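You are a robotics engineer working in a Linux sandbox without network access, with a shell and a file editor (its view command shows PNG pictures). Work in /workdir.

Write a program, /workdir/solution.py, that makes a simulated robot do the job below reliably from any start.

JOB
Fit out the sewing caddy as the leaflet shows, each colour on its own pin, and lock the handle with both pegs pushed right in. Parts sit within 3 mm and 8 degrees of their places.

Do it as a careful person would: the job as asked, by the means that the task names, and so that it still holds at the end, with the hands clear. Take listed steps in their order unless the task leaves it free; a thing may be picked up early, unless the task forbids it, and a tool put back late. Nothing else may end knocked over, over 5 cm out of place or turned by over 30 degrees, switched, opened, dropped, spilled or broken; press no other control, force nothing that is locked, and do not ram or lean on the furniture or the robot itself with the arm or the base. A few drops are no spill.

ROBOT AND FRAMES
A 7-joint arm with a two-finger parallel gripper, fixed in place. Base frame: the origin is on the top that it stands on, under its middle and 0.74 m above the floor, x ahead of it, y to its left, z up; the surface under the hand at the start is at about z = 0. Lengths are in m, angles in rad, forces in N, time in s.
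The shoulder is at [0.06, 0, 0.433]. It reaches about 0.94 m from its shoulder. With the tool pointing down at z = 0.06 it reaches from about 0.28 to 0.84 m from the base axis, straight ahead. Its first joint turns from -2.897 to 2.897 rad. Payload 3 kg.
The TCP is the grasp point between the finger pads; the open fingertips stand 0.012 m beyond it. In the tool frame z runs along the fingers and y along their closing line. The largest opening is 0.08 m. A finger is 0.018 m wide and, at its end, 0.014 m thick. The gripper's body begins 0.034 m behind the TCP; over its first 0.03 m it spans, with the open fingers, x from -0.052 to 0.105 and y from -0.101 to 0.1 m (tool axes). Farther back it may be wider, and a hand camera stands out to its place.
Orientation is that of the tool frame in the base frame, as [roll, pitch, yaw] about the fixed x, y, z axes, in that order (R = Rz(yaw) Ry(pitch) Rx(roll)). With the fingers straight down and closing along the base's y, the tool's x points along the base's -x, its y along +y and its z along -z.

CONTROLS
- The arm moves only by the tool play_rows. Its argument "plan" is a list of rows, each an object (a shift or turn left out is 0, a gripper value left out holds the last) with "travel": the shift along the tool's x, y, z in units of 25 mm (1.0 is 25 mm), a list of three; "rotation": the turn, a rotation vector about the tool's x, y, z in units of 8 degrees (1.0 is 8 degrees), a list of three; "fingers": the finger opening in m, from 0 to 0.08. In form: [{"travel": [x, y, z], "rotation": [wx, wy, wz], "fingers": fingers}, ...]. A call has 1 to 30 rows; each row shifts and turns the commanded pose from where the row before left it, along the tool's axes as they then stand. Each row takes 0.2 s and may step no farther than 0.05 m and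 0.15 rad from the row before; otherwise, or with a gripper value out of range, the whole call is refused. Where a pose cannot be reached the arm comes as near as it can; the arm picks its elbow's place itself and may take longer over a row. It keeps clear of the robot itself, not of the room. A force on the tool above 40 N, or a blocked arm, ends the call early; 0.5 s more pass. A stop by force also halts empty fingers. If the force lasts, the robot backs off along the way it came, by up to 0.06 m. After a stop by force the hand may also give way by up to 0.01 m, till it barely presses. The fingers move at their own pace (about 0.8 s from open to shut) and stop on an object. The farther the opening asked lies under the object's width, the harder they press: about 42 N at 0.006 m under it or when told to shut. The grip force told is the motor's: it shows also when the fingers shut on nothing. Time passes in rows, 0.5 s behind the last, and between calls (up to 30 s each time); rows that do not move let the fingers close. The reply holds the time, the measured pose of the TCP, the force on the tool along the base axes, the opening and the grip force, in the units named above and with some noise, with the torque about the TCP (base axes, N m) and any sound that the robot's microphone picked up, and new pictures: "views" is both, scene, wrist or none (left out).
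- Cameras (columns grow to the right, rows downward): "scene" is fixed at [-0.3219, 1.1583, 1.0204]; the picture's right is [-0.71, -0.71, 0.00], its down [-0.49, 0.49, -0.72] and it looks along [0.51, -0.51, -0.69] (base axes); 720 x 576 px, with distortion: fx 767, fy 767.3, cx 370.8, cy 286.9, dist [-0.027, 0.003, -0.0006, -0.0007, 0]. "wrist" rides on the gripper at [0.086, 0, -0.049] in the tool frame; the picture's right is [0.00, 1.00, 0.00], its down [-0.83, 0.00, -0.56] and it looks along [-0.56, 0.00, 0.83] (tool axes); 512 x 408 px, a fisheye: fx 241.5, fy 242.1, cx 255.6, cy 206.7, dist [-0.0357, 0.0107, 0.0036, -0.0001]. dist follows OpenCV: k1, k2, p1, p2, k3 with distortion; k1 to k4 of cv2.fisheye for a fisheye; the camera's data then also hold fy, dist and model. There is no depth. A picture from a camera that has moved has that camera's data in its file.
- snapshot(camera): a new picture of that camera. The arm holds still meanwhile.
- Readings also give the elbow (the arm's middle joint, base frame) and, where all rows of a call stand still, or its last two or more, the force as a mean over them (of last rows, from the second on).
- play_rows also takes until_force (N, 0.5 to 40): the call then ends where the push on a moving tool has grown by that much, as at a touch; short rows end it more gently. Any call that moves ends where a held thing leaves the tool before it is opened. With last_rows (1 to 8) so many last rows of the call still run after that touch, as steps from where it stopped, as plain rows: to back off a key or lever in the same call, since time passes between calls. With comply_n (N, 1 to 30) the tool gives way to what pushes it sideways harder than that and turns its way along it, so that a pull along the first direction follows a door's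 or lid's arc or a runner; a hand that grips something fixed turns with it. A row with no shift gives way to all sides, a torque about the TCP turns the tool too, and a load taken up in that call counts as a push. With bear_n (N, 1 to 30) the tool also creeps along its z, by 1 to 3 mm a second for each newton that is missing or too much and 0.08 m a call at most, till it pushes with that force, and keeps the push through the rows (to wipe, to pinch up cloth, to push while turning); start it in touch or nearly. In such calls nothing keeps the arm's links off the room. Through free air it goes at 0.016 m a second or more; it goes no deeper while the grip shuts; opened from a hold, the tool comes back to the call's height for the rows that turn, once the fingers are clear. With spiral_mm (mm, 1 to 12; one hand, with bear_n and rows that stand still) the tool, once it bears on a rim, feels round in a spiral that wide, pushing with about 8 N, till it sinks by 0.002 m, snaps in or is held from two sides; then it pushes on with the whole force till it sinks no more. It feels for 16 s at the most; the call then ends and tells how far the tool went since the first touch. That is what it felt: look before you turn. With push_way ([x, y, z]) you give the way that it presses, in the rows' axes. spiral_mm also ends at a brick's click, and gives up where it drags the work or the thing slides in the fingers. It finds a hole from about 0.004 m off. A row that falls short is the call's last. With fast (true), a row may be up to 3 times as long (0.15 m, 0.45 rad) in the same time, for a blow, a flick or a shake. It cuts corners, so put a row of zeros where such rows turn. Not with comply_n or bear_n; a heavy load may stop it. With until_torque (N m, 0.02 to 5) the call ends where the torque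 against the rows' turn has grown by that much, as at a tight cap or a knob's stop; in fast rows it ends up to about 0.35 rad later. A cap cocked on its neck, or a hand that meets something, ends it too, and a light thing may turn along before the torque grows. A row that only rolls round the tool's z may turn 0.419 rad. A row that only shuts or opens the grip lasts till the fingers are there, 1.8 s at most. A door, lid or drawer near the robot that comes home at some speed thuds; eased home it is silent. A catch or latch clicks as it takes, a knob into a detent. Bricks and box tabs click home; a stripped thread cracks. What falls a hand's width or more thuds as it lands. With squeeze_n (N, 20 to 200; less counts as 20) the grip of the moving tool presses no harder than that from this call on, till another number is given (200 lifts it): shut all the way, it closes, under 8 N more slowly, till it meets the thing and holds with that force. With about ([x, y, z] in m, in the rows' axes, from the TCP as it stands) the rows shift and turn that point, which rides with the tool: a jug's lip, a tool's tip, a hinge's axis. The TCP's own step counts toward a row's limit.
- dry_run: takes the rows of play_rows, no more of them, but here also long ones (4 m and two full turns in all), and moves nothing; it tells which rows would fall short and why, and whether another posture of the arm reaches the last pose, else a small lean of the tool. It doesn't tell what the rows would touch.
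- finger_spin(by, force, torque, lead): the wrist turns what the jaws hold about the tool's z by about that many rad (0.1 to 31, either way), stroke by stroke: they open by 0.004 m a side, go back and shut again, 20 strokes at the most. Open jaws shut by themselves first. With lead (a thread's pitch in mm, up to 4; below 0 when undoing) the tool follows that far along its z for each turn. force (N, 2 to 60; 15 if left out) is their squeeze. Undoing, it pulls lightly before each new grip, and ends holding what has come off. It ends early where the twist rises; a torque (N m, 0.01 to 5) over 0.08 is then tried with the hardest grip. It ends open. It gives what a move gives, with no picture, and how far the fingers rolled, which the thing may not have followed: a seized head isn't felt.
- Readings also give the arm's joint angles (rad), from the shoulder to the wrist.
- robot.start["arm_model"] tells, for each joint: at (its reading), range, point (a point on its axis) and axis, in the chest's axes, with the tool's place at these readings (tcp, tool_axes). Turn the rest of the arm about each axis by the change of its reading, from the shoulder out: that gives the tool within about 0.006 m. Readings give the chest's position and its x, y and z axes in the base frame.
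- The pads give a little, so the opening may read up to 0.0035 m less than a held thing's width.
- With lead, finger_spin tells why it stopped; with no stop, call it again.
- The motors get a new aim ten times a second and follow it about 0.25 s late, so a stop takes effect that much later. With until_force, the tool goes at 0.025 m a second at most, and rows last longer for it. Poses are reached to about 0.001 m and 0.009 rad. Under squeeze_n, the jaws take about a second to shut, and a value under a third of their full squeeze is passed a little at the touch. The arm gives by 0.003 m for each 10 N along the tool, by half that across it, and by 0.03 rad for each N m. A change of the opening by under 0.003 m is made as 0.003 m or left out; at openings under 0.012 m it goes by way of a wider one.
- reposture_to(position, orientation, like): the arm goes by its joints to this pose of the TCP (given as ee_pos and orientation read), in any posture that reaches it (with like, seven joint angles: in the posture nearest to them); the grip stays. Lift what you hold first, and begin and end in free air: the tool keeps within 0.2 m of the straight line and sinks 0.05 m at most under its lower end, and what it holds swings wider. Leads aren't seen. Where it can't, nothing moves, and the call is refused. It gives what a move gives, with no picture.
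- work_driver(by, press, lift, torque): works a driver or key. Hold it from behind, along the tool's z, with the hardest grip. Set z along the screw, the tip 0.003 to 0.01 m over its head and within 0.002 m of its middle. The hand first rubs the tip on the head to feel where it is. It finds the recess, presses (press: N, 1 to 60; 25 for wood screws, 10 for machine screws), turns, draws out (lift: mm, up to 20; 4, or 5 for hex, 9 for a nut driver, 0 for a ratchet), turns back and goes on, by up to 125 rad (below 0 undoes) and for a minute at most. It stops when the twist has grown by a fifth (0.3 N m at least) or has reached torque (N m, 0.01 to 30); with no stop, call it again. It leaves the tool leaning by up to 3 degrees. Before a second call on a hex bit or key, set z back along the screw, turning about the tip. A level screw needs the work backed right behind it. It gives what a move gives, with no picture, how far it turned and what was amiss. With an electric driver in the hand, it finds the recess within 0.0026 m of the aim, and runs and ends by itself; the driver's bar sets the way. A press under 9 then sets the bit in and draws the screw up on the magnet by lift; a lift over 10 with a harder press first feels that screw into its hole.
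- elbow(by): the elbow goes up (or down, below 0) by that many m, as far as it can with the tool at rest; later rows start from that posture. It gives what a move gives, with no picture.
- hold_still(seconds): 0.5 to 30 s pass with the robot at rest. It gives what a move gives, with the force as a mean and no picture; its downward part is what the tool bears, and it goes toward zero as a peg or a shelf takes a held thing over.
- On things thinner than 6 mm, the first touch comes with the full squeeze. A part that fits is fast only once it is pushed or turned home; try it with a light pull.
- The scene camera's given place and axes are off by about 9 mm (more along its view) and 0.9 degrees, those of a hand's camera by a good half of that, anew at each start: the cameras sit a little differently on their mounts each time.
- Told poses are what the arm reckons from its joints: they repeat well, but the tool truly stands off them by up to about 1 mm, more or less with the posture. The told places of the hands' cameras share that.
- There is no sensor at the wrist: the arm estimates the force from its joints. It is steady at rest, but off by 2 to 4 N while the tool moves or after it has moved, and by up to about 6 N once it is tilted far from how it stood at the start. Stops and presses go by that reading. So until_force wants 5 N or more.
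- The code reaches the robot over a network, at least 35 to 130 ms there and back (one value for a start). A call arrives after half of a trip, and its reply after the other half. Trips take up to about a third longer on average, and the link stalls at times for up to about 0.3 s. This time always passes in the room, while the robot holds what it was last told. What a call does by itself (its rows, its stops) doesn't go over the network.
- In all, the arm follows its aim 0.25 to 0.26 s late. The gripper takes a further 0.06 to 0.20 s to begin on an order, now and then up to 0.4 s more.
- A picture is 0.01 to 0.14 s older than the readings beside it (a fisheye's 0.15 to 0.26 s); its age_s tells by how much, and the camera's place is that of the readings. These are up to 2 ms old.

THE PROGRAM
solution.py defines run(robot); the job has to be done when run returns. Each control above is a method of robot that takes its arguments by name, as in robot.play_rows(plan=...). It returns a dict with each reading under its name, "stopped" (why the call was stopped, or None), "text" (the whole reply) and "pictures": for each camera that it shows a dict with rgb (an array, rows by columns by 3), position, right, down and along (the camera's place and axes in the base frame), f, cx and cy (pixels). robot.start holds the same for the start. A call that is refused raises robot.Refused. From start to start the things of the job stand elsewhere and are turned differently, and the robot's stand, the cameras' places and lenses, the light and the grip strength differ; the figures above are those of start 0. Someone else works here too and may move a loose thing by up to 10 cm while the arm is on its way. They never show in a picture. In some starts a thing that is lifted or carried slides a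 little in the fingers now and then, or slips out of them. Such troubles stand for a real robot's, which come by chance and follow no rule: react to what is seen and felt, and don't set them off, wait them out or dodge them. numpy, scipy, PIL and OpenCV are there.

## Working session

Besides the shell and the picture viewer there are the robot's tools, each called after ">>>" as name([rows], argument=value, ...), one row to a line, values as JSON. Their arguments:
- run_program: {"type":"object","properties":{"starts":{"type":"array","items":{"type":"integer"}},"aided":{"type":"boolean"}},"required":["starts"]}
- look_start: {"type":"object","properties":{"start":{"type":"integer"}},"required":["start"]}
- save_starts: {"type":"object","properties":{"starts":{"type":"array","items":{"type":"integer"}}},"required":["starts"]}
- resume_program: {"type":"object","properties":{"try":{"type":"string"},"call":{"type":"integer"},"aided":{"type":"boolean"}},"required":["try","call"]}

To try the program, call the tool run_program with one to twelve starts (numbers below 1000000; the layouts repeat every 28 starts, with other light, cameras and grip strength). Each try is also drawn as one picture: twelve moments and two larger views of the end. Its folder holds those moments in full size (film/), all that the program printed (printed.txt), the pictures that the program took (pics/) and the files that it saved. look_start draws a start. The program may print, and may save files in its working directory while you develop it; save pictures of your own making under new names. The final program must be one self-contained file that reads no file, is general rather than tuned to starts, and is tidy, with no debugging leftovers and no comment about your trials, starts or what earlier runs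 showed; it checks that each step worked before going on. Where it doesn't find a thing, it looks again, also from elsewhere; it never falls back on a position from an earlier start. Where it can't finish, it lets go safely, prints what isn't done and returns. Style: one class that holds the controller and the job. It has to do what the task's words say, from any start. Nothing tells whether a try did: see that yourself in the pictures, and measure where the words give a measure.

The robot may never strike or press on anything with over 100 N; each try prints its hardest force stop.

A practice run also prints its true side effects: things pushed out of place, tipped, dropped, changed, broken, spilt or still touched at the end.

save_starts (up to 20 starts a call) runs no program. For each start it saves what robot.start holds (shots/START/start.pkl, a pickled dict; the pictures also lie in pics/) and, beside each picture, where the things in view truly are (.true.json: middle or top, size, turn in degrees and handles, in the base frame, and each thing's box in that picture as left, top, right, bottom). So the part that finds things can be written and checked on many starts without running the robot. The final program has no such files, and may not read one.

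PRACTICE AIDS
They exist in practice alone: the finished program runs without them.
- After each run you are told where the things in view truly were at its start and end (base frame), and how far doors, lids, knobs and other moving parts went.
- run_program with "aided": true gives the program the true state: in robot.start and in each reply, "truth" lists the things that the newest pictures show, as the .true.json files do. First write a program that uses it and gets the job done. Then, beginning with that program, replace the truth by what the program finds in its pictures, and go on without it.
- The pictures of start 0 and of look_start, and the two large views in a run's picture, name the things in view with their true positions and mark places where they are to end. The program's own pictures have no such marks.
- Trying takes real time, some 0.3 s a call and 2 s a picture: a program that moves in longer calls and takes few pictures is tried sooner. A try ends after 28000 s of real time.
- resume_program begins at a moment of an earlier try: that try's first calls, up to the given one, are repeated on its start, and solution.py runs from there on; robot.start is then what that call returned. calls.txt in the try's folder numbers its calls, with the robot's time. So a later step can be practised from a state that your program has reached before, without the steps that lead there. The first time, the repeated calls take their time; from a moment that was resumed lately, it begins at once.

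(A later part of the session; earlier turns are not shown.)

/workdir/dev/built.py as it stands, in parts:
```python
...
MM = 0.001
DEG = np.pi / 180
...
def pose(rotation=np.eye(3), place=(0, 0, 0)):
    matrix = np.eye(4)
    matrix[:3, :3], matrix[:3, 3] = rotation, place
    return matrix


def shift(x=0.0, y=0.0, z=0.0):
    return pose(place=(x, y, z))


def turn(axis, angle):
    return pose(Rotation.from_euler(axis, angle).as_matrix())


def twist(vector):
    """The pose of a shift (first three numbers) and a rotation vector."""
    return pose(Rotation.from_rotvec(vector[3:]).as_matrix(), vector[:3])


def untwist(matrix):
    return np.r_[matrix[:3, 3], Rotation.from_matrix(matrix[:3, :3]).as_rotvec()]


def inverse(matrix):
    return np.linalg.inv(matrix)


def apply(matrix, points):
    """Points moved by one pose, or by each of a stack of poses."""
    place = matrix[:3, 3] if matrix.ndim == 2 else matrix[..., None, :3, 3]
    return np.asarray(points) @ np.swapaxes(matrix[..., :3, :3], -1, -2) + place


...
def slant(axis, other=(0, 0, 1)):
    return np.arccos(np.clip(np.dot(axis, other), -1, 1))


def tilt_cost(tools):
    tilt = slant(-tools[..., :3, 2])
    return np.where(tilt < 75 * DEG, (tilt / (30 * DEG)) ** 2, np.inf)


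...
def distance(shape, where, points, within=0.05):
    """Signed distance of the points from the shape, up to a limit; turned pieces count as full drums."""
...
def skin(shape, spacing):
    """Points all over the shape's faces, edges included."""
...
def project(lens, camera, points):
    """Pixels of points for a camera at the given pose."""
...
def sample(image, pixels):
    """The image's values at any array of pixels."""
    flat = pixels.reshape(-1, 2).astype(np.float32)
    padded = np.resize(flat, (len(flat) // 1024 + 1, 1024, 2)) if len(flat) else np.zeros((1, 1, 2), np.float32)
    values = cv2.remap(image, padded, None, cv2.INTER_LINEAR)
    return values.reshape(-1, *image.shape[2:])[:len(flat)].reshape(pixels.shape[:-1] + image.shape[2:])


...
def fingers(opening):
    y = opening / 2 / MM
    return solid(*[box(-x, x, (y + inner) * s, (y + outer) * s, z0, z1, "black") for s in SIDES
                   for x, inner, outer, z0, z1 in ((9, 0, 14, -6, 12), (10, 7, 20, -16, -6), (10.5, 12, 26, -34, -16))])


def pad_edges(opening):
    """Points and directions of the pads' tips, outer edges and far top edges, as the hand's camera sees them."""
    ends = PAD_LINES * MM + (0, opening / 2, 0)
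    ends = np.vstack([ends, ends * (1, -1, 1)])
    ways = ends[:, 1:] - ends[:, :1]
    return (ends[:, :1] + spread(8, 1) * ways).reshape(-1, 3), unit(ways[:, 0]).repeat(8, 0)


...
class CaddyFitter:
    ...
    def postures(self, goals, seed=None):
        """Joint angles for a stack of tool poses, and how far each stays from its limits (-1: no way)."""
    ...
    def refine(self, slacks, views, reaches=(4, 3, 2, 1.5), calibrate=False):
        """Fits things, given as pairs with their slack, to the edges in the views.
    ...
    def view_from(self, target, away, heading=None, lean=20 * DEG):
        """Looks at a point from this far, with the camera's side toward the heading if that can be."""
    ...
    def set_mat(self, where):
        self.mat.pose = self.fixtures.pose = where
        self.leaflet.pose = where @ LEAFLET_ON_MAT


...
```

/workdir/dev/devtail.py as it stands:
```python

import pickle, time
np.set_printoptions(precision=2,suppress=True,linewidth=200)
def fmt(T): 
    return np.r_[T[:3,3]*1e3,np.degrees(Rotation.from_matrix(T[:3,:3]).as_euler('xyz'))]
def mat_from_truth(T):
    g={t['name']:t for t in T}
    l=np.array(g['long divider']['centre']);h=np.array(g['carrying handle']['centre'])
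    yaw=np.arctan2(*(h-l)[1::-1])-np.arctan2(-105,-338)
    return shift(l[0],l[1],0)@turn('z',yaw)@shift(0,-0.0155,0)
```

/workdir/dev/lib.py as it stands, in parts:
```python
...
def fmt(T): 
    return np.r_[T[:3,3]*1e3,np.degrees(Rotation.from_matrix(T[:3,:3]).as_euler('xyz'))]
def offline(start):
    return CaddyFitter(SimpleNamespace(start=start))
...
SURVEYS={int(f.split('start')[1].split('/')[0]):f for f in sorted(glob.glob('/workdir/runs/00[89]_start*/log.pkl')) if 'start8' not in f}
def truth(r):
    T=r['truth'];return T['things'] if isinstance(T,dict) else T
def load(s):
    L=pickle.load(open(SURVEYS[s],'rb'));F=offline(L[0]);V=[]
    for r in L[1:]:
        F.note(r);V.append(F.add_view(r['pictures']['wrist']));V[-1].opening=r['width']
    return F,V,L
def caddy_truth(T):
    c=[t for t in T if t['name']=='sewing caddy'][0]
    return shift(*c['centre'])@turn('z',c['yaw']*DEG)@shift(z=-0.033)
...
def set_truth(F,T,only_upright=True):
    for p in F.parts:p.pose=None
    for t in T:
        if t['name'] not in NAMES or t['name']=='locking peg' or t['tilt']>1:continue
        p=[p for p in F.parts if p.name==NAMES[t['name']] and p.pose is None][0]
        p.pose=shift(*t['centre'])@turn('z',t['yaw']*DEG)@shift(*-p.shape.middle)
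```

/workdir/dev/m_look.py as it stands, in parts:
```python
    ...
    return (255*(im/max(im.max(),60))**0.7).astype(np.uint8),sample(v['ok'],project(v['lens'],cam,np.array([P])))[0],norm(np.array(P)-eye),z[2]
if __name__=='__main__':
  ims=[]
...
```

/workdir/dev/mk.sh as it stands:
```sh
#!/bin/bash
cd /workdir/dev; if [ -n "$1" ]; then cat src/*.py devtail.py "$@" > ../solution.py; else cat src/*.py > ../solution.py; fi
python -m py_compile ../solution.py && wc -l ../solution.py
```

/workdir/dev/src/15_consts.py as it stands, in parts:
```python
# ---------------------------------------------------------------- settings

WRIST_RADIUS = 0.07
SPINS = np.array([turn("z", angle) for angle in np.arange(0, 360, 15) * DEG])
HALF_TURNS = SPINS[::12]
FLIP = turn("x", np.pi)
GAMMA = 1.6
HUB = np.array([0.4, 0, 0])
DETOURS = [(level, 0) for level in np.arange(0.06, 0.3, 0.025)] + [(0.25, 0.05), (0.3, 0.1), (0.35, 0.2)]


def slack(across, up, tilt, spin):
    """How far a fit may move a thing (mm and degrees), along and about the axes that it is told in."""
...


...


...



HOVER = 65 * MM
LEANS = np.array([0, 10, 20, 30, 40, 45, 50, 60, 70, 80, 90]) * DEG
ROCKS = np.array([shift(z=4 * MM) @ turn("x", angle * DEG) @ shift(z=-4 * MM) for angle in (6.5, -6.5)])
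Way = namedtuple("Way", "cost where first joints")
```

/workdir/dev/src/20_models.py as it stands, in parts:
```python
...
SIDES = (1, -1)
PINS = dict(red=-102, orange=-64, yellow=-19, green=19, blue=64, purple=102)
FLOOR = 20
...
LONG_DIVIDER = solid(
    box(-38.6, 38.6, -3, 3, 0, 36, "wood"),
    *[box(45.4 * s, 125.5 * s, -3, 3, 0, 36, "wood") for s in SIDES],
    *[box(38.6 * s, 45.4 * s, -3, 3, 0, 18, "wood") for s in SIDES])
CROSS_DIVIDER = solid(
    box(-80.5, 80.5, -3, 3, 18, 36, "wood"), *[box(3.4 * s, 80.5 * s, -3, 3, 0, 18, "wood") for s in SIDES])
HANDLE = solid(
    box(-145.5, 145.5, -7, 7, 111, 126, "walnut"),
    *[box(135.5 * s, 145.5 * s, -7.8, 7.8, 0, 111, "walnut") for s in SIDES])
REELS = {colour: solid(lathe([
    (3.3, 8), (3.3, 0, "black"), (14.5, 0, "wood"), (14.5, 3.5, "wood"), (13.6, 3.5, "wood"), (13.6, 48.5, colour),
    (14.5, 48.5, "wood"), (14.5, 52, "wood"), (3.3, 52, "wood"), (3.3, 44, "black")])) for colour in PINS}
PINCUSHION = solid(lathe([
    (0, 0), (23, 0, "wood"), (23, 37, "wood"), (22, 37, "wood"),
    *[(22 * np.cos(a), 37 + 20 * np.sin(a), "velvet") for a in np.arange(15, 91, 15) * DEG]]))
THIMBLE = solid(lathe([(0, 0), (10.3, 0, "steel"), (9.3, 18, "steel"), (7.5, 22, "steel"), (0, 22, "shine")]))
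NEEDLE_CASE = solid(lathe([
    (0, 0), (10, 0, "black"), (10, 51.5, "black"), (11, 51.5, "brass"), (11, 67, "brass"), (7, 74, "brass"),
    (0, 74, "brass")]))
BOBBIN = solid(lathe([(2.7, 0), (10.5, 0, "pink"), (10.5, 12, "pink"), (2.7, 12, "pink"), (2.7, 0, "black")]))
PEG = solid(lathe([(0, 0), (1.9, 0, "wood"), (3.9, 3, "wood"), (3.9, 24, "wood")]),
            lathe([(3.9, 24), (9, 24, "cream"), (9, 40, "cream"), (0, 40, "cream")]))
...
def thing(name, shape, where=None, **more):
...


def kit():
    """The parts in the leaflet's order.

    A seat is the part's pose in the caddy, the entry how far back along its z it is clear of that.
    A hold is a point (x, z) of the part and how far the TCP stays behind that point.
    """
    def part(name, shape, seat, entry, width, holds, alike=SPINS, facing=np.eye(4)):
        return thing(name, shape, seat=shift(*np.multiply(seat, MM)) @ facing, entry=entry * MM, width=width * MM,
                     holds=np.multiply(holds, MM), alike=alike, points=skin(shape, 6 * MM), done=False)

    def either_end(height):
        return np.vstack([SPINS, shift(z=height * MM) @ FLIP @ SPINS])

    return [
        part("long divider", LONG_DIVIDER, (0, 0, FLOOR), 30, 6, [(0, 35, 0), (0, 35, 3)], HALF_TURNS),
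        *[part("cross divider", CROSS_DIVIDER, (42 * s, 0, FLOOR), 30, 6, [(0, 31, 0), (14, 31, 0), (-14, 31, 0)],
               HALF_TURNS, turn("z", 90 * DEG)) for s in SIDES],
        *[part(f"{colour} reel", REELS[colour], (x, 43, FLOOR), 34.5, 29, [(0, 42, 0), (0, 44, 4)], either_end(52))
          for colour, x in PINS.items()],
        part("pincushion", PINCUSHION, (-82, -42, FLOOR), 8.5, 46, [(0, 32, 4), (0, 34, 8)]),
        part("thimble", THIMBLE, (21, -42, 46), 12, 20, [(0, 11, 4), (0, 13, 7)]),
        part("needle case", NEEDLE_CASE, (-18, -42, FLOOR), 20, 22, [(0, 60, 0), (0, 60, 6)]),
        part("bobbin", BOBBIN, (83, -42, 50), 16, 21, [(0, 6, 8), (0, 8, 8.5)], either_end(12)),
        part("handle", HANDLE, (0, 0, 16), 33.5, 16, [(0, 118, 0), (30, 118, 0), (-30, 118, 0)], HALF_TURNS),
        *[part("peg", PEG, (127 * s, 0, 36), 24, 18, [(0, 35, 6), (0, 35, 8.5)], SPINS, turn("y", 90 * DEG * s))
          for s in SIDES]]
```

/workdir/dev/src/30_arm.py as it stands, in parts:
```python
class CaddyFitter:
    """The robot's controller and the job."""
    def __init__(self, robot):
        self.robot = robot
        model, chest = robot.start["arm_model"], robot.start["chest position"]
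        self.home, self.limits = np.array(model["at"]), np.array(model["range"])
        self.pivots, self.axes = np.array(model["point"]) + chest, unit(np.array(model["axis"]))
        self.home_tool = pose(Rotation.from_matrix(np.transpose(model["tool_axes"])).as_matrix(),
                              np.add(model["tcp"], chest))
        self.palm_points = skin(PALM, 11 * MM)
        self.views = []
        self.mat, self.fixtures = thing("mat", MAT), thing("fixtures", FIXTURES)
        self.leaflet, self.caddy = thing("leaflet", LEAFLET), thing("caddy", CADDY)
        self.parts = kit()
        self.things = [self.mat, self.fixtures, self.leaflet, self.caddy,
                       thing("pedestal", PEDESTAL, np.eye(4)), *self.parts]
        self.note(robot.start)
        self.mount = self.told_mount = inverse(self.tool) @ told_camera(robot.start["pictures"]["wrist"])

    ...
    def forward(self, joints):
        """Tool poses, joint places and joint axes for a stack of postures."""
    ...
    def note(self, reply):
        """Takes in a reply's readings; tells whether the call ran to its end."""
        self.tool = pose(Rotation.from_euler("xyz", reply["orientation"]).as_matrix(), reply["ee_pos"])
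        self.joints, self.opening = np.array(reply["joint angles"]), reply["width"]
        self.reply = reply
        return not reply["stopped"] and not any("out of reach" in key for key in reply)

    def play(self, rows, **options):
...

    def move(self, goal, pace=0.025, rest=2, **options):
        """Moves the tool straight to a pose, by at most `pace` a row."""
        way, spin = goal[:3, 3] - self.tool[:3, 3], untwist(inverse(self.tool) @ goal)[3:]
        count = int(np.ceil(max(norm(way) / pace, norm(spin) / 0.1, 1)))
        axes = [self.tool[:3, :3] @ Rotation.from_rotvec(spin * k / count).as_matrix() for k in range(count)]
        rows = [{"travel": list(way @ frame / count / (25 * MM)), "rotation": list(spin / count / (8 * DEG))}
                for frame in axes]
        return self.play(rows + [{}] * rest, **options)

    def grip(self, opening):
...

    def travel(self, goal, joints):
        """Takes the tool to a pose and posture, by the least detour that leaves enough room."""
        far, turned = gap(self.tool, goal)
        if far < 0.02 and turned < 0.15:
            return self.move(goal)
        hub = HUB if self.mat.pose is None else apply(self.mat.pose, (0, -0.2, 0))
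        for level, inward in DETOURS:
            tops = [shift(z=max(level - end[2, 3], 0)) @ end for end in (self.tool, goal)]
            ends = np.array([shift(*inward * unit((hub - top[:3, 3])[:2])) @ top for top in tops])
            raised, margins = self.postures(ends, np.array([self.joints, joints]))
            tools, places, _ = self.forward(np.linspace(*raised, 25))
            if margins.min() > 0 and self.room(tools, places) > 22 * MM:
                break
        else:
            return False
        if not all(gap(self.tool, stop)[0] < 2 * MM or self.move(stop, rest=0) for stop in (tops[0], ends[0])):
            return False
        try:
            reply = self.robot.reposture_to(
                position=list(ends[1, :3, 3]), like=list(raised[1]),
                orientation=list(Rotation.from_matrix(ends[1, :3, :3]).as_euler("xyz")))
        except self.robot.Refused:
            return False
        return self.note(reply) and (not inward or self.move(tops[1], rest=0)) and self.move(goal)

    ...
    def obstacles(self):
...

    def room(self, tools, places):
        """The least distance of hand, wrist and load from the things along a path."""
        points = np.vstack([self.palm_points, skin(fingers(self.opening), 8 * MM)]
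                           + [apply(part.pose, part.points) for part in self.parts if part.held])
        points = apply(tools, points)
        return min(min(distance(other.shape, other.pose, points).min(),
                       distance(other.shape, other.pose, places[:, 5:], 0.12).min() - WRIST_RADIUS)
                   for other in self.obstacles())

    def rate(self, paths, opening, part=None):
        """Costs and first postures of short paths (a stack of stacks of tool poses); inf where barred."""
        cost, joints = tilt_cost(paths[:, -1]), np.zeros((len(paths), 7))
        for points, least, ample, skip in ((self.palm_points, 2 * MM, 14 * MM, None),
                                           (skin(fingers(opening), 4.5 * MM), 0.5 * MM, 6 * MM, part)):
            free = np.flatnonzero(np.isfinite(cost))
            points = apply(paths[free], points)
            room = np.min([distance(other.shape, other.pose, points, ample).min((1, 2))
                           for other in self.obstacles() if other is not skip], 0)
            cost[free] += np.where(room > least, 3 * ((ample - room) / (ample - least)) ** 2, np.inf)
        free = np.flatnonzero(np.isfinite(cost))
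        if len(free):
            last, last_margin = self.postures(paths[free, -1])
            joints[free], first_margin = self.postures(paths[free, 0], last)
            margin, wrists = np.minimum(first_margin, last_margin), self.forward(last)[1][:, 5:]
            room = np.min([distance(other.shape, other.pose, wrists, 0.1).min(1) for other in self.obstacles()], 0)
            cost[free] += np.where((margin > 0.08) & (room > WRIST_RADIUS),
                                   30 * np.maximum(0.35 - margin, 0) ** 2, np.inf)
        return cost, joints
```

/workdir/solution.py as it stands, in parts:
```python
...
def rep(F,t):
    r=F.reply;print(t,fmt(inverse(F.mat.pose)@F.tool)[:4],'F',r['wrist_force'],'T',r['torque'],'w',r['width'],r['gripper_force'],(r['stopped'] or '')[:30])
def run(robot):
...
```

```bash
cd /workdir/dev
python - <<'E'
p='src/20_models.py';s=open(p).read()
a=s.index('def kit():')
s=s[:a]+'''def kit():
    """The parts in the leaflet's order.

    A seat is the part's pose in the caddy, the entry how far back along its z it is clear of that.
    A hold, the best first, is a point (x, z) of the part, how far the TCP stays behind that point,
    and the hand's roll about the part's x.
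    """
    def part(name, shape, seat, entry, width, holds, alike=SPINS, facing=np.eye(4)):
        return thing(name, shape, seat=shift(*np.multiply(seat, MM)) @ facing, entry=entry * MM, width=width * MM,
                     holds=np.multiply(holds, (MM, MM, MM, DEG)), alike=alike, points=skin(shape, 6 * MM), done=False)

    def either_end(height):
        return np.vstack([SPINS, shift(z=height * MM) @ FLIP @ SPINS])

    return [
        part("long divider", LONG_DIVIDER, (0, 0, FLOOR), 30, 6, [(0, 35, 0, 0)], HALF_TURNS),
        *[part("cross divider", CROSS_DIVIDER, (42 * s, 0, FLOOR), 30, 6,
               [(x * t, 33, 0, 0) for x in (18, 60) for t in SIDES], HALF_TURNS, turn("z", 90 * DEG)) for s in SIDES],
        *[part(f"{colour} reel", REELS[colour], (x, 43, FLOOR), 34.5, 29, [(0, 42, 0, 0), (0, 44, 4, 0)],
               either_end(52)) for colour, x in PINS.items()],
        part("pincushion", PINCUSHION, (-82, -42, FLOOR), 8.5, 46, [(0, 32, 4, 0), (0, 34, 8, 0)]),
        part("thimble", THIMBLE, (21, -42, 46), 12, 20, [(0, 11, 4, 0), (0, 13, 7, 0)]),
        part("needle case", NEEDLE_CASE, (-18, -42, FLOOR), 20, 22, [(0, 60, 0, 0), (0, 60, 6, 0)]),
        part("bobbin", BOBBIN, (83, -42, 50), 16, 21, [(0, 6, 8, 0), (0, 8, 8.5, 0)], either_end(12)),
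        part("handle", HANDLE, (0, 0, 16), 33.5, 16,
             [(0, 118.5, 0, 0), *[(0, 118.5, 0, 40 * s) for s in SIDES]], HALF_TURNS),
        *[part("peg", PEG, (127 * s, 0, 36), 24, 18, [(0, 35, 6, 0), (0, 35, 8.5, 0)], SPINS, turn("y", 90 * DEG * s))
          for s in SIDES]]


'''
open(p,'w').write(s)
p='src/30_arm.py';s=open(p).read()
s=s.replace('''        self.pivots, self.axes''','''        self.limits[3, 0] = STRETCHED_ELBOW
        self.pivots, self.axes''')
open(p,'w').write(s)
p='src/15_consts.py';s=open(p).read()
s=s.replace('WRIST_RADIUS','STRETCHED_ELBOW = 0.47\nWRIST_RADIUS')
open(p,'w').write(s)
E
cat > src/50_plan.py <<'E'

    # ------------------------------------------------------------ planning

    def best_way(self, part, places, paths, opening, extra=0):
        cost, joints = self.rate(np.stack(paths, 1), opening, part)
        best = np.argmin(cost + extra)
        return Way((cost + extra)[best], places[best], paths[0][best], joints[best])

    def best_pick(self, part, hold):
        """The best way to take the part with a hold, which is the tool's pose in the part's frame.

        A divider may be rocked a little in its rests, which lets the hand lean off what is near.
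        """
        places, extra = part.pose @ part.alike, 0
        if part.shape in (LONG_DIVIDER, CROSS_DIVIDER):
            places, extra = (part.pose @ ROCKS[:, None] @ part.alike).reshape(-1, 4, 4), np.arange(6) > 1
        goals = places @ hold
        backs = [goals @ shift(z=-HOVER * share) for share in (1, 0.5, 0.2)]
        return self.best_way(part, places, [*backs, shift(z=0.04) @ goals, goals], part.width + PLAY, extra)

    def best_place(self, part, hold, places, entry):
        """The best of the places to bring the part to, coming along its z from beyond the entry."""
        goals = places @ hold
        backs = [places @ shift(z=back) @ hold for back in (entry + 12 * MM, entry / 2)]
        return self.best_way(part, places, [*backs, shift(z=0.04) @ backs[0], goals @ shift(z=-0.03), goals],
                             part.width + PLAY / 2)

    def plan(self, part, places, entry):
        """The hold that best serves both to take the part and to bring it to one of the places."""
        holds = [(0.4 * rank, shift(x, 0, z) @ turn("x", roll) @ turn("y", lean) @ FLIP @ shift(z=-back))
                 for rank, (x, z, back, roll) in enumerate(part.holds) for lean in np.union1d(LEANS, -LEANS)]
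        floors = [cost + tilt_cost(part.pose @ part.alike @ hold).min() + tilt_cost(places @ hold).min()
                  for cost, hold in holds]
        least, best = np.inf, None
        for k in np.argsort(floors):
            if floors[k] + 0.3 >= least:
                break
            cost, hold = holds[k]
            pick = self.best_pick(part, hold)
            if cost + pick.cost < least:
                cost += pick.cost + self.best_place(part, hold, places, entry).cost
                if cost < least:
                    least, best = cost, (hold, pick)
        return best

    def seats(self, part):
        return self.caddy.pose @ part.seat @ part.alike[:len(SPINS)]

    def free_spots(self, part, stance=np.eye(4)):
        """Poses on the mat where the part can be set down, well away from the work that is left."""
        grid = self.mat.pose @ SPOTS @ stance
        points = apply(grid, part.points)
        room = np.full(len(grid), 0.1)
        for other in self.obstacles():
            if other not in (part, self.mat):
                weight = 1 if other is self.caddy or other in self.parts else 4
                raised = np.maximum(points, (-1, -1, 0.016)) if other is self.fixtures else points
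                room = np.minimum(room, weight * distance(other.shape, other.pose, raised, 0.1).min(1))
        return grid, room
E
python - <<'E'
p='/workdir/dev/src/15_consts.py';s=open(p).read()
s=s.replace("for angle in (6.5, -6.5)","for angle in (0, 6.5, -6.5)").replace("HOVER =","PLAY = 10 * MM\nHOVER =")
open(p,'w').write(s)
p='/workdir/dev/src/50_plan.py';s=open(p).read()
s=s.replace("if part.shape in (LONG_DIVIDER, CROSS_DIVIDER):",'if "divider" in part.name:')
open(p,'w').write(s)
E
cat >> lib.py <<'E'
import json
def shot(s):
    st=pickle.load(open(f'/workdir/shots/{s}/start.pkl','rb'));F=offline(st)
    T=json.load(open(glob.glob(f'/workdir/shots/{s}/pics/*scene*.true.json')[0]));T=T['things'] if isinstance(T,dict) else T
    return F,T,st
E
cat > t13.py <<'E'
from lib import *
def table(F,p,places,entry):
    for (x,z,back,roll) in p.holds:
        row=[]
        for lean in np.union1d(LEANS,-LEANS):
            h=shift(x,0,z)@turn('x',roll)@turn('y',lean)@FLIP@shift(z=-back)
            a,b=F.best_pick(p,h).cost,F.best_place(p,h,places,entry).cost
            if np.isfinite(a) or np.isfinite(b):row.append('%d:%.1f/%.1f'%(round(lean/DEG),a,b))
        print(p.name,x*1e3,z*1e3,back*1e3,round(roll/DEG),' '.join(row))
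for s in map(int,sys.argv[1:]):
    F,T,st=shot(s);print('---',s)
    M=mat_from_truth(T);F.set_mat(M);F.caddy.pose=caddy_truth(T);set_truth(F,T)
    for p,sg in zip(F.parts[-2:],SIDES):p.pose=M@shift(.201*sg,-.205,.026)@turn('y',sg*90*DEG)
    P=F.parts;P[0].pose=F.caddy.pose@P[0].seat;P[2].pose=F.caddy.pose@P[2].seat
    park=M@shift(-.04,.035,.009)@HALF_TURNS
    table(F,P[13],park,0.01);P[13].pose=park[0]
    table(F,P[1],F.seats(P[1]),P[1].entry)
    for p in P[:-2]:p.pose=F.caddy.pose@p.seat
    for p in P[-2:]:table(F,p,F.seats(p),p.entry)
E
OMP_NUM_THREADS=1 python t13.py 0 21
```

```text
--- 0
handle 0.0 118.50000000000001 0.0 0 -45:inf/4.5 -40:inf/3.3 -30:inf/1.4 -20:inf/0.5 -10:inf/0.1 0:inf/0.0 10:inf/0.1 20:inf/0.5 30:inf/1.4 40:inf/3.2 45:inf/4.5
handle 0.0 118.50000000000001 0.0 40 -50:inf/4.2 -45:inf/3.6 -40:inf/3.2 -30:inf/2.6 -20:2.3/2.1 -10:1.9/1.9 0:2.0/1.8 10:inf/1.9 20:inf/2.8
handle 0.0 118.50000000000001 0.0 -40 -20:inf/2.6 -10:inf/1.9 0:2.0/1.8 10:1.9/1.9 20:inf/2.1 30:inf/2.6 40:inf/3.2 45:inf/3.6 50:inf/4.2
cross divider 18.000000000000004 33.0 0.0 0 -30:inf/3.6 -20:inf/1.1 -10:inf/0.4 0:inf/0.0 10:inf/0.5 20:inf/1.7 30:inf/3.5
cross divider -18.000000000000004 33.0 0.0 0 -30:inf/3.3 -20:inf/1.7 -10:inf/0.5 0:inf/0.0 10:inf/0.4 20:inf/1.2
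cross divider 60.0 33.0 0.0 0 -40:inf/6.7 -30:inf/3.4 -20:inf/1.4 -10:inf/0.7 20:2.7/inf 30:3.1/inf
cross divider -60.0 33.0 0.0 0 -30:3.2/inf -20:2.8/2.5 -10:inf/0.5 0:inf/0.0 10:inf/0.3 20:inf/2.2
peg 0.0 35.0 6.0 0 -90:2.4/inf 30:inf/7.4 40:inf/7.9 90:1.7/inf
peg 0.0 35.0 8.5 0 -90:1.6/inf -80:3.4/inf -70:6.1/inf -60:inf/4.0 -50:inf/5.4 30:inf/5.7 40:inf/5.8 45:inf/6.4 50:inf/6.6 60:inf/4.4 80:2.9/inf 90:0.9/inf
peg 0.0 35.0 6.0 0 -90:0.8/inf 90:0.8/inf
peg 0.0 35.0 8.5 0 -90:0.0/inf -80:4.1/inf 80:4.1/inf 90:0.0/inf
--- 21
handle 0.0 118.50000000000001 0.0 0 -45:inf/4.5 -40:inf/3.2 -30:inf/1.4 -20:inf/0.5 -10:inf/0.1 0:inf/0.0 10:inf/0.1 20:inf/0.5 30:inf/1.4 40:inf/3.2 45:inf/4.5
handle 0.0 118.50000000000001 0.0 40 -60:inf/5.8 -50:inf/4.1 -45:inf/3.6 -40:inf/3.2 -30:inf/2.6 -20:2.2/2.1 -10:1.9/1.9 0:1.8/1.8 10:1.9/1.9 20:inf/4.2
handle 0.0 118.50000000000001 0.0 -40 -20:2.2/3.9 -10:1.9/1.9 0:1.8/1.8 10:1.9/1.9 20:inf/2.1 30:inf/2.6 40:inf/3.2 45:inf/3.6 50:inf/4.1 60:inf/5.7
cross divider 18.000000000000004 33.0 0.0 0 -30:2.0/3.6 -20:1.5/1.1 -10:1.2/0.4 0:1.0/0.0 10:0.3/0.5 20:0.4/1.7 30:1.0/3.5
cross divider -18.000000000000004 33.0 0.0 0 -40:4.1/inf -30:1.5/3.3 -20:0.4/1.7 -10:0.3/0.5 0:1.0/0.0 10:1.2/0.4 20:1.5/1.1
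cross divider 60.0 33.0 0.0 0 -40:inf/6.7 -30:3.0/3.4 -20:2.0/1.4 -10:1.2/0.7 0:0.0/inf 10:0.1/inf 20:0.4/inf 30:1.1/inf
cross divider -60.0 33.0 0.0 0 -60:8.3/inf -50:2.8/inf -45:2.3/inf -40:1.8/inf -30:1.0/inf -20:0.4/2.5 -10:0.1/0.5 0:0.0/0.0 10:1.2/0.3 20:3.5/2.2
peg 0.0 35.0 6.0 0 
peg 0.0 35.0 8.5 0 -90:2.3/inf -80:7.0/inf -60:inf/4.0 -50:inf/4.8 45:inf/5.6 50:inf/5.6 60:inf/4.0 80:4.1/inf 90:2.4/inf
peg 0.0 35.0 6.0 0 -90:0.8/inf -80:1.3/inf 80:1.3/inf 90:0.8/inf
peg 0.0 35.0 8.5 0 -90:0.0/inf -80:0.3/inf -70:4.0/inf 70:3.9/inf 80:0.3/inf 90:0.0/inf
```

```bash
cd /workdir/dev; python - <<'E'
p='src/20_models.py';s=open(p).read()
s=s.replace('''        *[part("peg", PEG, (127 * s, 0, 36), 24, 18, [(0, 35, 6, 0), (0, 35, 8.5, 0)], SPINS, turn("y", 90 * DEG * s))
          for s in SIDES]]''','''        *[part("peg", PEG, (127 * s, 0, 36), 24, 18, [(0, z, back, 0) for z in (38, 41) for back in (5, 7.5)],
               SPINS, turn("y", 90 * DEG * s)) for s in SIDES]]''')
open(p,'w').write(s)
E
cat > t13.py <<'E'
from lib import *
def table(F,p,places,entry):
    for (x,z,back,roll) in p.holds:
        row=[]
        for lean in np.union1d(LEANS,-LEANS):
            if abs(lean)<1:continue
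            h=shift(x,0,z)@turn('x',roll)@turn('y',lean)@FLIP@shift(z=-back)
            a,b=F.best_pick(p,h).cost,F.best_place(p,h,places,entry)
            if np.isfinite(a) or np.isfinite(b.cost):row.append('%d:%.1f/%.1f'%(round(lean/DEG),a,b.cost)+('(%d)'%(slant(-b.first[:3,2])/DEG) if np.isfinite(b.cost) else ''))
        print(p.name,round(z*1e3),back*1e3,' '.join(row))
for s in map(int,sys.argv[1:]):
    F,T,st=shot(s);print('---',s)
    M=mat_from_truth(T);F.set_mat(M);F.caddy.pose=caddy_truth(T);set_truth(F,T)
    for p,sg in zip(F.parts[-2:],SIDES):p.pose=M@shift(.201*sg,-.205,.026)@turn('y',sg*90*DEG)
    P=F.parts
    for p in P[:-2]:p.pose=F.caddy.pose@p.seat
    for p in P[-2:]:table(F,p,F.seats(p),p.entry)
E
OMP_NUM_THREADS=1 python t13.py 0 21
```

```text
--- 0
peg 38 5.0 -90:3.0/inf -60:inf/3.4(41) 60:inf/3.8(41) 90:2.4/inf
peg 38 7.5 -90:1.9/inf -80:3.9/inf -70:inf/2.5(35) -60:inf/2.5(41) 60:inf/2.5(41) 70:inf/2.0(35) 80:3.4/inf 90:1.2/inf
peg 41 5.0 -90:3.1/inf -70:inf/2.4(35) -60:inf/2.3(41) 60:inf/2.3(41) 70:inf/1.7(35) 90:2.5/inf
peg 41 7.5 -90:2.0/inf -80:3.8/inf -70:inf/2.1(35) -60:inf/2.0(41) 60:inf/2.0(41) 70:inf/1.4(35) 80:3.3/inf 90:1.2/inf
peg 38 5.0 -90:1.4/inf 90:1.4/inf
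peg 38 7.5 -90:0.2/inf 90:0.2/inf
peg 41 5.0 -90:1.4/inf 90:1.4/inf
peg 41 7.5 -90:0.2/inf 90:0.2/inf
--- 21
peg 38 5.0 -60:inf/3.4(41) 60:inf/3.4(41)
peg 38 7.5 -90:3.2/inf -70:inf/2.5(35) -60:inf/2.5(41) 60:inf/2.5(41) 70:inf/1.8(35) 80:4.8/inf 90:3.3/inf
peg 41 5.0 -70:inf/2.4(35) -60:inf/2.3(41) 60:inf/2.3(41) 70:inf/1.4(35)
peg 41 7.5 -90:3.3/inf -70:inf/2.1(35) -60:inf/2.0(41) 60:inf/2.0(41) 70:inf/1.4(35) 80:4.6/inf 90:3.3/inf
peg 38 5.0 -90:1.4/inf -80:2.0/inf 80:2.0/inf 90:1.4/inf
peg 38 7.5 -90:0.2/inf -80:0.5/inf -70:inf/2.8(35) 70:inf/2.8(35) 80:0.5/inf 90:0.2/inf
peg 41 5.0 -90:1.4/inf -80:1.5/inf -70:inf/3.2(35) 70:inf/3.2(35) 80:1.4/inf 90:1.4/inf
peg 41 7.5 -90:0.2/inf -80:0.3/inf -70:inf/2.4(35) 70:inf/2.4(35) 80:0.3/inf 90:0.2/inf
```

```bash
cd /workdir/dev; cat >> lib.py <<'E'
def why(F,G,opening,part=None):
    out=[]
    for nm,pts in (('palm',F.palm_points),('tips',skin(fingers(opening),4.5*MM))):
        P=apply(G,pts)
        for o in F.obstacles():
            if o is part and nm=='tips':continue
            d=distance(o.shape,o.pose,P,.02)
            if d.min()<(.008 if nm=='palm' else .002):out.append('%s/%s %.0f@%s'%(nm,o.name,d.min()*1e3,(pts[d.argmin()]*1e3).round().astype(int)))
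    j,m=F.postures(G[None]);return 'm%.2f q4 %.2f '%(m[0],j[0,3])+'; '.join(out)
E
cat > t14.py <<'E'
from lib import *
F,T,st=shot(0)
M=mat_from_truth(T);F.set_mat(M);F.caddy.pose=caddy_truth(T);set_truth(F,T)
P=F.parts
for p in P[:-2]:p.pose=F.caddy.pose@p.seat
p=P[-1]
for lean in (-90,-80,-70,70,80,90):
    h=shift(0,0,.041)@turn('y',lean*DEG)@FLIP@shift(z=-.006)
    for a in np.arange(0,360,5):
        G=F.caddy.pose@p.seat@turn('z',a*DEG)@h
        z=-G[:3,2]
        if z[2]>.7 and z[0]<-.3 and a%10==0:print(lean,a,'roll %.0f'%np.degrees(np.arctan2(-z[0],z[2])),why(F,G,.023))
E
OMP_NUM_THREADS=1 python t14.py
```

```text
-90 140 roll 40 m0.64 q4 1.43 palm/mat 6@[-20 -94 -34]; palm/handle 2@[-20  31 -34]
-90 150 roll 30 m0.66 q4 1.46 palm/handle 2@[-31  17 -43]
-90 160 roll 20 m0.67 q4 1.48 palm/handle -2@[-31  17 -52]
-80 140 roll 40 m0.55 q4 1.25 palm/mat 3@[ 20 -94 -34]
-80 150 roll 30 m0.58 q4 1.28 palm/handle 4@[-31  17 -43]
-80 160 roll 20 m0.60 q4 1.29 palm/handle -2@[-41  17 -52]
-70 140 roll 40 m0.40 q4 0.97 palm/mat -1@[ 20 -94 -34]; palm/fixtures 6@[ 20 -73 -34]
-70 150 roll 30 m0.44 q4 1.00 palm/handle 8@[-41  17 -43]
-70 160 roll 20 m0.45 q4 0.99 palm/handle -0@[-52  17 -43]
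70 320 roll 40 m0.40 q4 0.97 palm/mat -1@[-20  94 -34]; palm/fixtures 6@[-20  73 -34]
70 330 roll 30 m0.44 q4 1.00 
70 340 roll 20 m0.45 q4 0.99 
80 320 roll 40 m0.55 q4 1.25 palm/mat 3@[-20  94 -34]; palm/pincushion 1@[ 76  13 -48]
80 330 roll 30 m0.58 q4 1.28 
80 340 roll 20 m0.60 q4 1.29 
90 320 roll 40 m0.64 q4 1.43 palm/mat 6@[ 20  94 -34]; palm/pincushion -8@[ 76  13 -48]; palm/handle 2@[ 20 -52 -45]
90 330 roll 30 m0.66 q4 1.46 palm/pincushion -1@[ 76  13 -48]; palm/handle 2@[ 20 -31 -45]
90 340 roll 20 m0.67 q4 1.48 palm/pincushion 5@[ 76  13 -48]; palm/handle 2@[ 20 -21 -45]
```

```bash
cd /workdir/dev; python - <<'E'
p='src/30_arm.py';s=open(p).read()
s=s.replace('''            tools, places, _ = self.forward(np.linspace(*raised, 25))
            if margins.min() > 0 and self.room(tools, places) > 22 * MM:''','''            if margins.min() > 0 and self.room(np.linspace(*raised, 25)) > 22 * MM:''')
a=s.index('    def room(self');b=s.index('    def rate(self')
s=s[:a]+'''    def least_distance(self, points, within, skip=None):
        """How near each stack of points comes to the things."""
        return np.min([distance(other.shape, other.pose, points, within).min(tuple(range(1, points.ndim)))
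                       for other in self.obstacles() if other is not skip], 0)

    def arm_room(self, joints):
        """How far wrist and forearm stay from the things, for a stack of postures."""
        tools, places, axes = self.forward(joints)
        wrist, forearm = places[:, 5], places[:, 3] - places[:, 5]
        spine = [apply(tools, [(0, 0, -0.21)])[:, 0], wrist + 0.04 * axes[:, 5], wrist - 0.04 * axes[:, 5],
                 wrist + 0.25 * forearm, wrist + 0.5 * forearm]
        return self.least_distance(np.stack(spine, 1), 0.12) - WRIST_RADIUS

    def room(self, joints):
        """The least distance of arm, hand and load from the things along a path of postures."""
        points = np.vstack([self.palm_points, skin(fingers(self.opening), 8 * MM)]
                           + [apply(part.pose, part.points) for part in self.parts if part.held])
        return min(self.least_distance(apply(self.forward(joints)[0], points), 0.05).min(), self.arm_room(joints).min())

'''+s[b:]
a=s.index('            points = apply(paths[free], points)')
s=s[:a]+'''            room = self.least_distance(apply(paths[free], points), ample, skip)
            cost[free] += np.where(room > least, 3 * ((ample - room) / (ample - least)) ** 2, np.inf)
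        free = np.flatnonzero(np.isfinite(cost))
        if len(free):
            last, last_margin = self.postures(paths[free, -1])
            joints[free], first_margin = self.postures(paths[free, 0], last)
            margin = np.minimum(first_margin, last_margin)
            cost[free] += np.where((margin > 0.08) & (self.arm_room(last) > 0),
                                   30 * np.maximum(0.35 - margin, 0) ** 2, np.inf)
        return cost, joints
'''
open(p,'w').write(s)
p='src/15_consts.py';s=open(p).read()
s=s.replace('WRIST_RADIUS = 0.07','WRIST_RADIUS = 0.062')
s=s.replace("Way = ","""SPOTS = np.array([shift(x * MM, y * MM, 9 * MM) for x in range(-320, 321, 20) for y in range(-225, 40, 20)])
RESTING = slack(4, 1, 0.3, 2)
STEADY = slack(1.5, 0.3, 0.15, 0.5)
IN_HAND = np.array([2 * MM, 0.4 * MM, 2 * MM, 0.3 * DEG, 2 * DEG, 0.3 * DEG])
Way = """)
open(p,'w').write(s)
p='src/50_plan.py';s=open(p).read()
s=s[:s.index('    def free_spots')].rstrip()+'\n'
open(p,'w').write(s)
E
cat > src/60_hand.py <<'E'

    # ------------------------------------------------------------ handling

    def take(self, part, hold, pick):
        """Picks the part up; tells whether it is in the hand."""
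        variant = inverse(part.pose) @ pick.where
        self.grip(part.width + PLAY)
        if not self.travel(pick.first, pick.joints):
            return False
        self.refine([(part, RESTING)], [self.look()], (6, 4, 3, 2, 1.5))
        goal = part.pose @ variant @ hold
        self.move(goal @ shift(z=-HOVER / 2), rest=1)
        self.trace("near", goal)
        if not self.move(goal, pace=2 * MM, until_force=7):
            self.trace("stopped", goal)
            self.move(goal @ shift(z=-HOVER))
            return False
        self.trace("down", goal)
        part.pose = twist(untwist(inverse(self.tool) @ goal) * (1, 0, 1, 0, 1, 0)) @ inverse(hold)
        part.held = True
        self.grip(0)
        self.trace("shut", goal)
        self.move(shift(z=25 * MM) @ self.tool, pace=3 * MM, rest=0)
        self.trace("lifted", goal)
        return self.opening > part.width - 5 * MM

    def bring(self, part, seat):
        """Carries the part to its seat, puts it in and lets go."""
        way = self.best_place(part, inverse(part.pose), self.seats(part), part.entry)
        if not (np.isfinite(way.cost) and self.travel(way.first, way.joints)):
            return False
        seat = inverse(self.caddy.pose) @ way.where
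        for above in (4 * MM, 3 * MM):
            before = self.caddy.pose, part.pose
            self.refine([(self.caddy, STEADY), (part, IN_HAND)], [self.look()], (5, 3, 2, 1.5))
            print("  dcaddy", fmt(inverse(before[0]) @ self.caddy.pose), "dpart", fmt(part.pose @ inverse(before[1])))
            goal = self.caddy.pose @ seat @ inverse(part.pose)
            self.move(self.caddy.pose @ seat @ shift(z=part.entry + above) @ inverse(part.pose), pace=2 * MM)
            self.trace("over", goal)
        self.move(self.caddy.pose @ seat @ shift(z=-1.5 * MM) @ inverse(part.pose), pace=1.5 * MM, until_force=6)
        self.trace("in", goal)
        left = (inverse(self.caddy.pose @ seat) @ self.tool @ part.pose)[2, 3]
        if left > 2.5 * MM:
            way = -part.pose[:3, 2]
            self.play([{}] * 5, bear_n=10, spiral_mm=3, push_way=list(way))
            print("  ", self.reply["text"][:600])
            self.trace("spiral", goal)
        self.look()
        part.pose, part.held = self.tool @ part.pose, False
        self.grip(part.width + PLAY / 2)
        self.move(self.tool @ shift(z=-40 * MM), pace=5 * MM, rest=0)
        return True
E
cat >> devtail.py <<'E'
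def truth(r):
    T=r['truth'];return T['things'] if isinstance(T,dict) else T
def caddy_truth(T):
    c=[t for t in T if t['name']=='sewing caddy'][0]
    return shift(*c['centre'])@turn('z',c['yaw']*DEG)@shift(z=-0.033)
NAMES={'pincushion':'pincushion','steel thimble':'thimble','needle case':'needle case','wound bobbin':'bobbin','carrying handle':'handle','locking peg':'peg','long divider':'long divider','cross divider':'cross divider',**{c+' cotton reel':c+' reel' for c in PINS}}
def set_truth(F,T,only_upright=True):
    for p in F.parts:p.pose=None
    for t in T:
        if t['name'] not in NAMES or t['name']=='locking peg' or t['tilt']>1:continue
        p=[p for p in F.parts if p.name==NAMES[t['name']] and p.pose is None][0]
        p.pose=shift(*t['centre'])@turn('z',t['yaw']*DEG)@shift(*-p.shape.middle)
def trace(F,t,goal):
    r=F.reply;print('  %-7s t%.0f'%(t,r['time']),fmt(inverse(goal)@F.tool).round(1),'F',r['wrist_force'],'w %.1f'%(r['width']*1e3),(r['stopped'] or '')[:40],[k for k in r if 'sound' in k and r[k]] or '')
CaddyFitter.trace=trace
_look=CaddyFitter.look
LOG=[]
def look(F):
    v=_look(F);LOG.append(F.reply);return v
CaddyFitter.look=look
E
python - <<'E'
p='/workdir/dev/lib.py';s=open(p).read()
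a=s.index('def truth(r)');b=s.index('def load(s)');s=s[:a]+s[b:]
a=s.index('def caddy_truth');b=s.index('import json');s=s[:a]+s[b:]
open(p,'w').write(s)
E
cat > x_man.py <<'E'
def setup(robot):
    F=CaddyFitter(robot);LOG.append(robot.start);T=truth(robot.start)
    M=mat_from_truth(T);F.set_mat(M);F.caddy.pose=caddy_truth(T);set_truth(F,T);V=[]
    for (x,y),away,h,lean,op in (((0,-140),.26,-90,20,.08),((0,-140),.22,45,5,.05),((30,-140),.22,180,35,.015),((-30,-140),.22,0,25,.03)):
        F.grip(op);V.append(F.view_from(apply(M,(x*MM,y*MM,.02)),away,(M@turn('z',h*DEG))[:3,0],lean*DEG))
    g=np.arange(-15,15.1,1.5)*MM;G=np.stack(np.meshgrid(g,g,g),-1).reshape(-1,1,3);sc=0
    for v in V[:4]:
        P,t=pad_edges(v.opening);out=np.repeat([[0,0,1],[0,1,0],[-1,0,0],[0,0,1],[0,-1,0],[-1,0,0]],8,0)*MM;im=np.log(v.light.sum(2)+.02)
        sc=sc+(sample(im,project(v.lens,F.mount,P+out-G))-sample(im,project(v.lens,F.mount,P-out-G))).mean(1)
    F.mount=shift(*G[sc.argmax(),0])@F.mount
    F.refine([],V,(3,2),True);C=F.caddy.pose
    F.refine([(F.caddy,slack(3,2,2,1))],V,(5,4,3,2,1.5),True)
    F.refine([(F.caddy,slack(3,2,2,1))],V,(3,2,1.5),True)
    print('mount',fmt(inverse(F.told_mount)@F.mount),'dcaddy',fmt(inverse(C)@F.caddy.pose))
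    return F
def job(F,p):
    print(p.name);r=F.plan(p,F.seats(p),p.entry)
    if r is None:print('no plan');return
    if F.take(p,*r):print(F.bring(p,None))
def run(robot):
    F=setup(robot)
    try:
        for k in (0,2,3,9,10,11,12):job(F,F.parts[k])
    finally:pickle.dump(LOG,open('log.pkl','wb'))
E
./mk.sh x_man.py
```

```text
834 ../solution.py
```

>>> run_program(starts=[0], aided=true)

```text
start 0: the program crashed; ended at 1 s after 1 calls; force stops 0; side effects: none; picture: runs/013_start0/film.png
truly, at the start (base frame, m): sewing caddy middle [0.278, 0.5, 0.042], turned -90.0 degrees; long divider middle [0.433, 0.5, 0.027], turned -90.0 degrees; cross divider middle [0.373, 0.775, 0.027], turned 0.0 degrees; cross divider middle [0.373, 0.715, 0.027], turned 0.0 degrees; red cotton reel middle [0.363, 0.225, 0.035], turned -90.0 degrees; orange cotton reel middle [0.325, 0.317, 0.035], turned 68.0 degrees; yellow cotton reel middle [0.427, 0.252, 0.035], turned 149.0 degrees; green cotton reel middle [0.174, 0.278, 0.035], turned 88.0 degrees; blue cotton reel middle [0.303, 0.227, 0.035], turned 52.0 degrees; purple cotton reel middle [0.414, 0.344, 0.035], turned -16.0 degrees; wound bobbin middle [0.293, 0.16, 0.015], turned -90.0 degrees; pincushion middle [0.213, 0.185, 0.038], turned -90.0 degrees; needle case middle [0.428, 0.16, 0.046], turned -90.0 degrees; steel thimble middle [0.358, 0.16, 0.021], turned -90.0 degrees; carrying handle middle [0.328, 0.838, 0.072], turned 0.0 degrees; locking peg middle [0.233, 0.721, 0.022], turned 34.0 degrees
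truly, at the end (base frame, m): sewing caddy middle [0.278, 0.5, 0.042], turned -90.0 degrees; long divider middle [0.433, 0.5, 0.027], turned -90.0 degrees; cross divider middle [0.373, 0.775, 0.027], turned 0.0 degrees; cross divider middle [0.373, 0.715, 0.027], turned 0.0 degrees; red cotton reel middle [0.363, 0.225, 0.035], turned -90.0 degrees; orange cotton reel middle [0.325, 0.317, 0.035], turned 68.0 degrees; yellow cotton reel middle [0.427, 0.252, 0.035], turned 149.0 degrees; green cotton reel middle [0.174, 0.278, 0.035], turned 88.0 degrees; blue cotton reel middle [0.303, 0.227, 0.035], turned 52.0 degrees; purple cotton reel middle [0.414, 0.344, 0.035], turned -16.0 degrees; wound bobbin middle [0.293, 0.16, 0.015], turned -90.0 degrees; pincushion middle [0.213, 0.185, 0.038], turned -90.0 degrees; needle case middle [0.428, 0.16, 0.046], turned -90.0 degrees; steel thimble middle [0.358, 0.16, 0.021], turned -90.0 degrees; carrying handle middle [0.328, 0.838, 0.072], turned 0.0 degrees; locking peg middle [0.233, 0.721, 0.022], turned 34.0 degrees
Traceback (most recent call last):
  File "solution.py", line 831, in run
    F=setup(robot)
  File "solution.py", line 815, in setup
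    F.grip(op);V.append(F.view_from(apply(M,(x*MM,y*MM,.02)),away,(M@turn('z',h*DEG))[:3,0],lean*DEG))
                        ~~~~~~~~~~~^^^^^^^^^^^^^^^^^^^^^^^^^^^^^^^^^^^^^^^^^^^^^^^^^^^^^^^^^^^^^^^^^^
  File "solution.py", line 670, in view_from
    cost, joints = self.rate(goals[:, None], self.opening)
                   ~~~~~~~~~^^^^^^^^^^^^^^^^^^^^^^^^^^^^^^
  File "solution.py", line 552, in rate
    room = self.least_distance(apply(paths[free], points), ample, skip)
  File "solution.py", line 529, in least_distance
    return np.min([distance(other.shape, other.pose, points, within).min(tuple(range(1, points.ndim)))
                   ~~~~~~~~~~~~~~~~~~~~~~~~~~~~~~~~~~~~~~~~~~~~~~~~~~~~~^^^^^^^^^^^^^^^^^^^^^^^^^^^^^^
numpy.exceptions.AxisError: axis 3 is out of bounds for array of dimension 3
```

```bash
cd /workdir/dev; sed -i 's/\.min(tuple(range(1, points.ndim)))/.min(tuple(range(1, points.ndim - 1)))/' src/30_arm.py
cat > fake.py <<'E'
"""kinematic stand-in to catch crashes: python fake.py START"""
import sys,os,runpy,copy
from lib import *
class Refused(Exception):pass
class Fake:
    Refused=Refused
    def __init__(s,n):
        s.F,T,st=shot(n);s.start=st;st['truth']=T;s.T=s.F.tool;s.j=s.F.joints;s.w=st['width'];s.t=0;s.n=0
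    def reply(s,views=None):
        j,m=s.F.postures(s.T[None],s.j[None]);s.j=j[0];s.n+=1
        r={'orientation':list(Rotation.from_matrix(s.T[:3,:3]).as_euler('xyz')),'ee_pos':list(s.T[:3,3]),'joint angles':list(s.j),'width':s.w,'stopped':None,'time':s.t,'wrist_force':[0,0,0],'torque':[0,0,0],'gripper_force':0,'text':'','pictures':{},'truth':s.start['truth']}
        if m[0]<0:r['out of reach']=1;print('FAKE: out of reach')
        if views:
            p=dict(s.start['pictures']['wrist']);C=s.T@s.F.told_mount
            p.update(rgb=p['rgb']*0+100,position=list(C[:3,3]),right=list(C[:3,0]),down=list(C[:3,1]),along=list(C[:3,2]));r['pictures']={'wrist':p,'scene':s.start['pictures']['scene']}
        return r
    def play_rows(s,plan,views=None,**o):
        assert 1<=len(plan)<=30
        for r in plan:
            t=np.array(r.get('travel',[0,0,0]))*.025;w=np.array(r.get('rotation',[0,0,0]))*8*DEG;assert norm(t)<=.05 and norm(w)<=.15
            s.T=s.T@twist(np.r_[t,w]);s.t+=.2
            if 'fingers' in r:s.w=r['fingers'] if r['fingers']>0 else max(s.w-.011,0)
        s.t+=.5;return s.reply(views)
    def reposture_to(s,position,orientation,like):
        s.T=pose(Rotation.from_euler('xyz',orientation).as_matrix(),position);s.j=np.array(like);s.t+=3;return s.reply()
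    def hold_still(s,seconds):return s.reply()
if __name__=='__main__':
    os.makedirs('/tmp/fake',exist_ok=True);os.chdir('/tmp/fake');R=Fake(int(sys.argv[1]))
    runpy.run_path('/workdir/solution.py')['run'](R);print('calls',R.n,'time',R.t)
E
./mk.sh x_man.py; OMP_NUM_THREADS=1 python fake.py 0 2>&1 | tail -20
```

```text
834 ../solution.py
  shut    t204 [ 0.  0. -0.  0.  0.  0.] F [0, 0, 0] w 21.0  
  lifted  t206 [  0.   0. -25.   0.   0.   0.] F [0, 0, 0] w 21.0  
  dcaddy [0. 0. 0. 0. 0. 0.] dpart [0. 0. 0. 0. 0. 0.]
  over    t214 [  0.  -0. -24.   0.   0.  -0.] F [0, 0, 0] w 21.0  
  dcaddy [0. 0. 0. 0. 0. 0.] dpart [0. 0. 0. 0. 0. 0.]
  over    t216 [  0.   0. -23.   0.   0.  -0.] F [0, 0, 0] w 21.0  
  in      t220 [ 0.   0.   1.5  0.   0.  -0. ] F [0, 0, 0] w 21.0  
True
bobbin
  near    t237 [  0.    0.  -32.5  -0.    0.   -0. ] F [0, 0, 0] w 31.0  
  down    t241 [ 0.  0. -0. -0.  0. -0.] F [0, 0, 0] w 31.0  
  shut    t242 [ 0.  0. -0. -0.  0. -0.] F [0, 0, 0] w 20.0  
  lifted  t244 [  0.   0. -25.  -0.   0.  -0.] F [0, 0, 0] w 20.0  
  dcaddy [0. 0. 0. 0. 0. 0.] dpart [0. 0. 0. 0. 0. 0.]
  over    t253 [ -0.   0. -20.  -0.   0.   0.] F [0, 0, 0] w 20.0  
  dcaddy [0. 0. 0. 0. 0. 0.] dpart [0. 0. 0. 0. 0. 0.]
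  over    t255 [ -0.   0. -19.  -0.   0.  -0.] F [0, 0, 0] w 20.0  
  in      t258 [-0.   0.   1.5 -0.   0.   0. ] F [0, 0, 0] w 20.0  
True
calls 156 time 262.19999999999646
```

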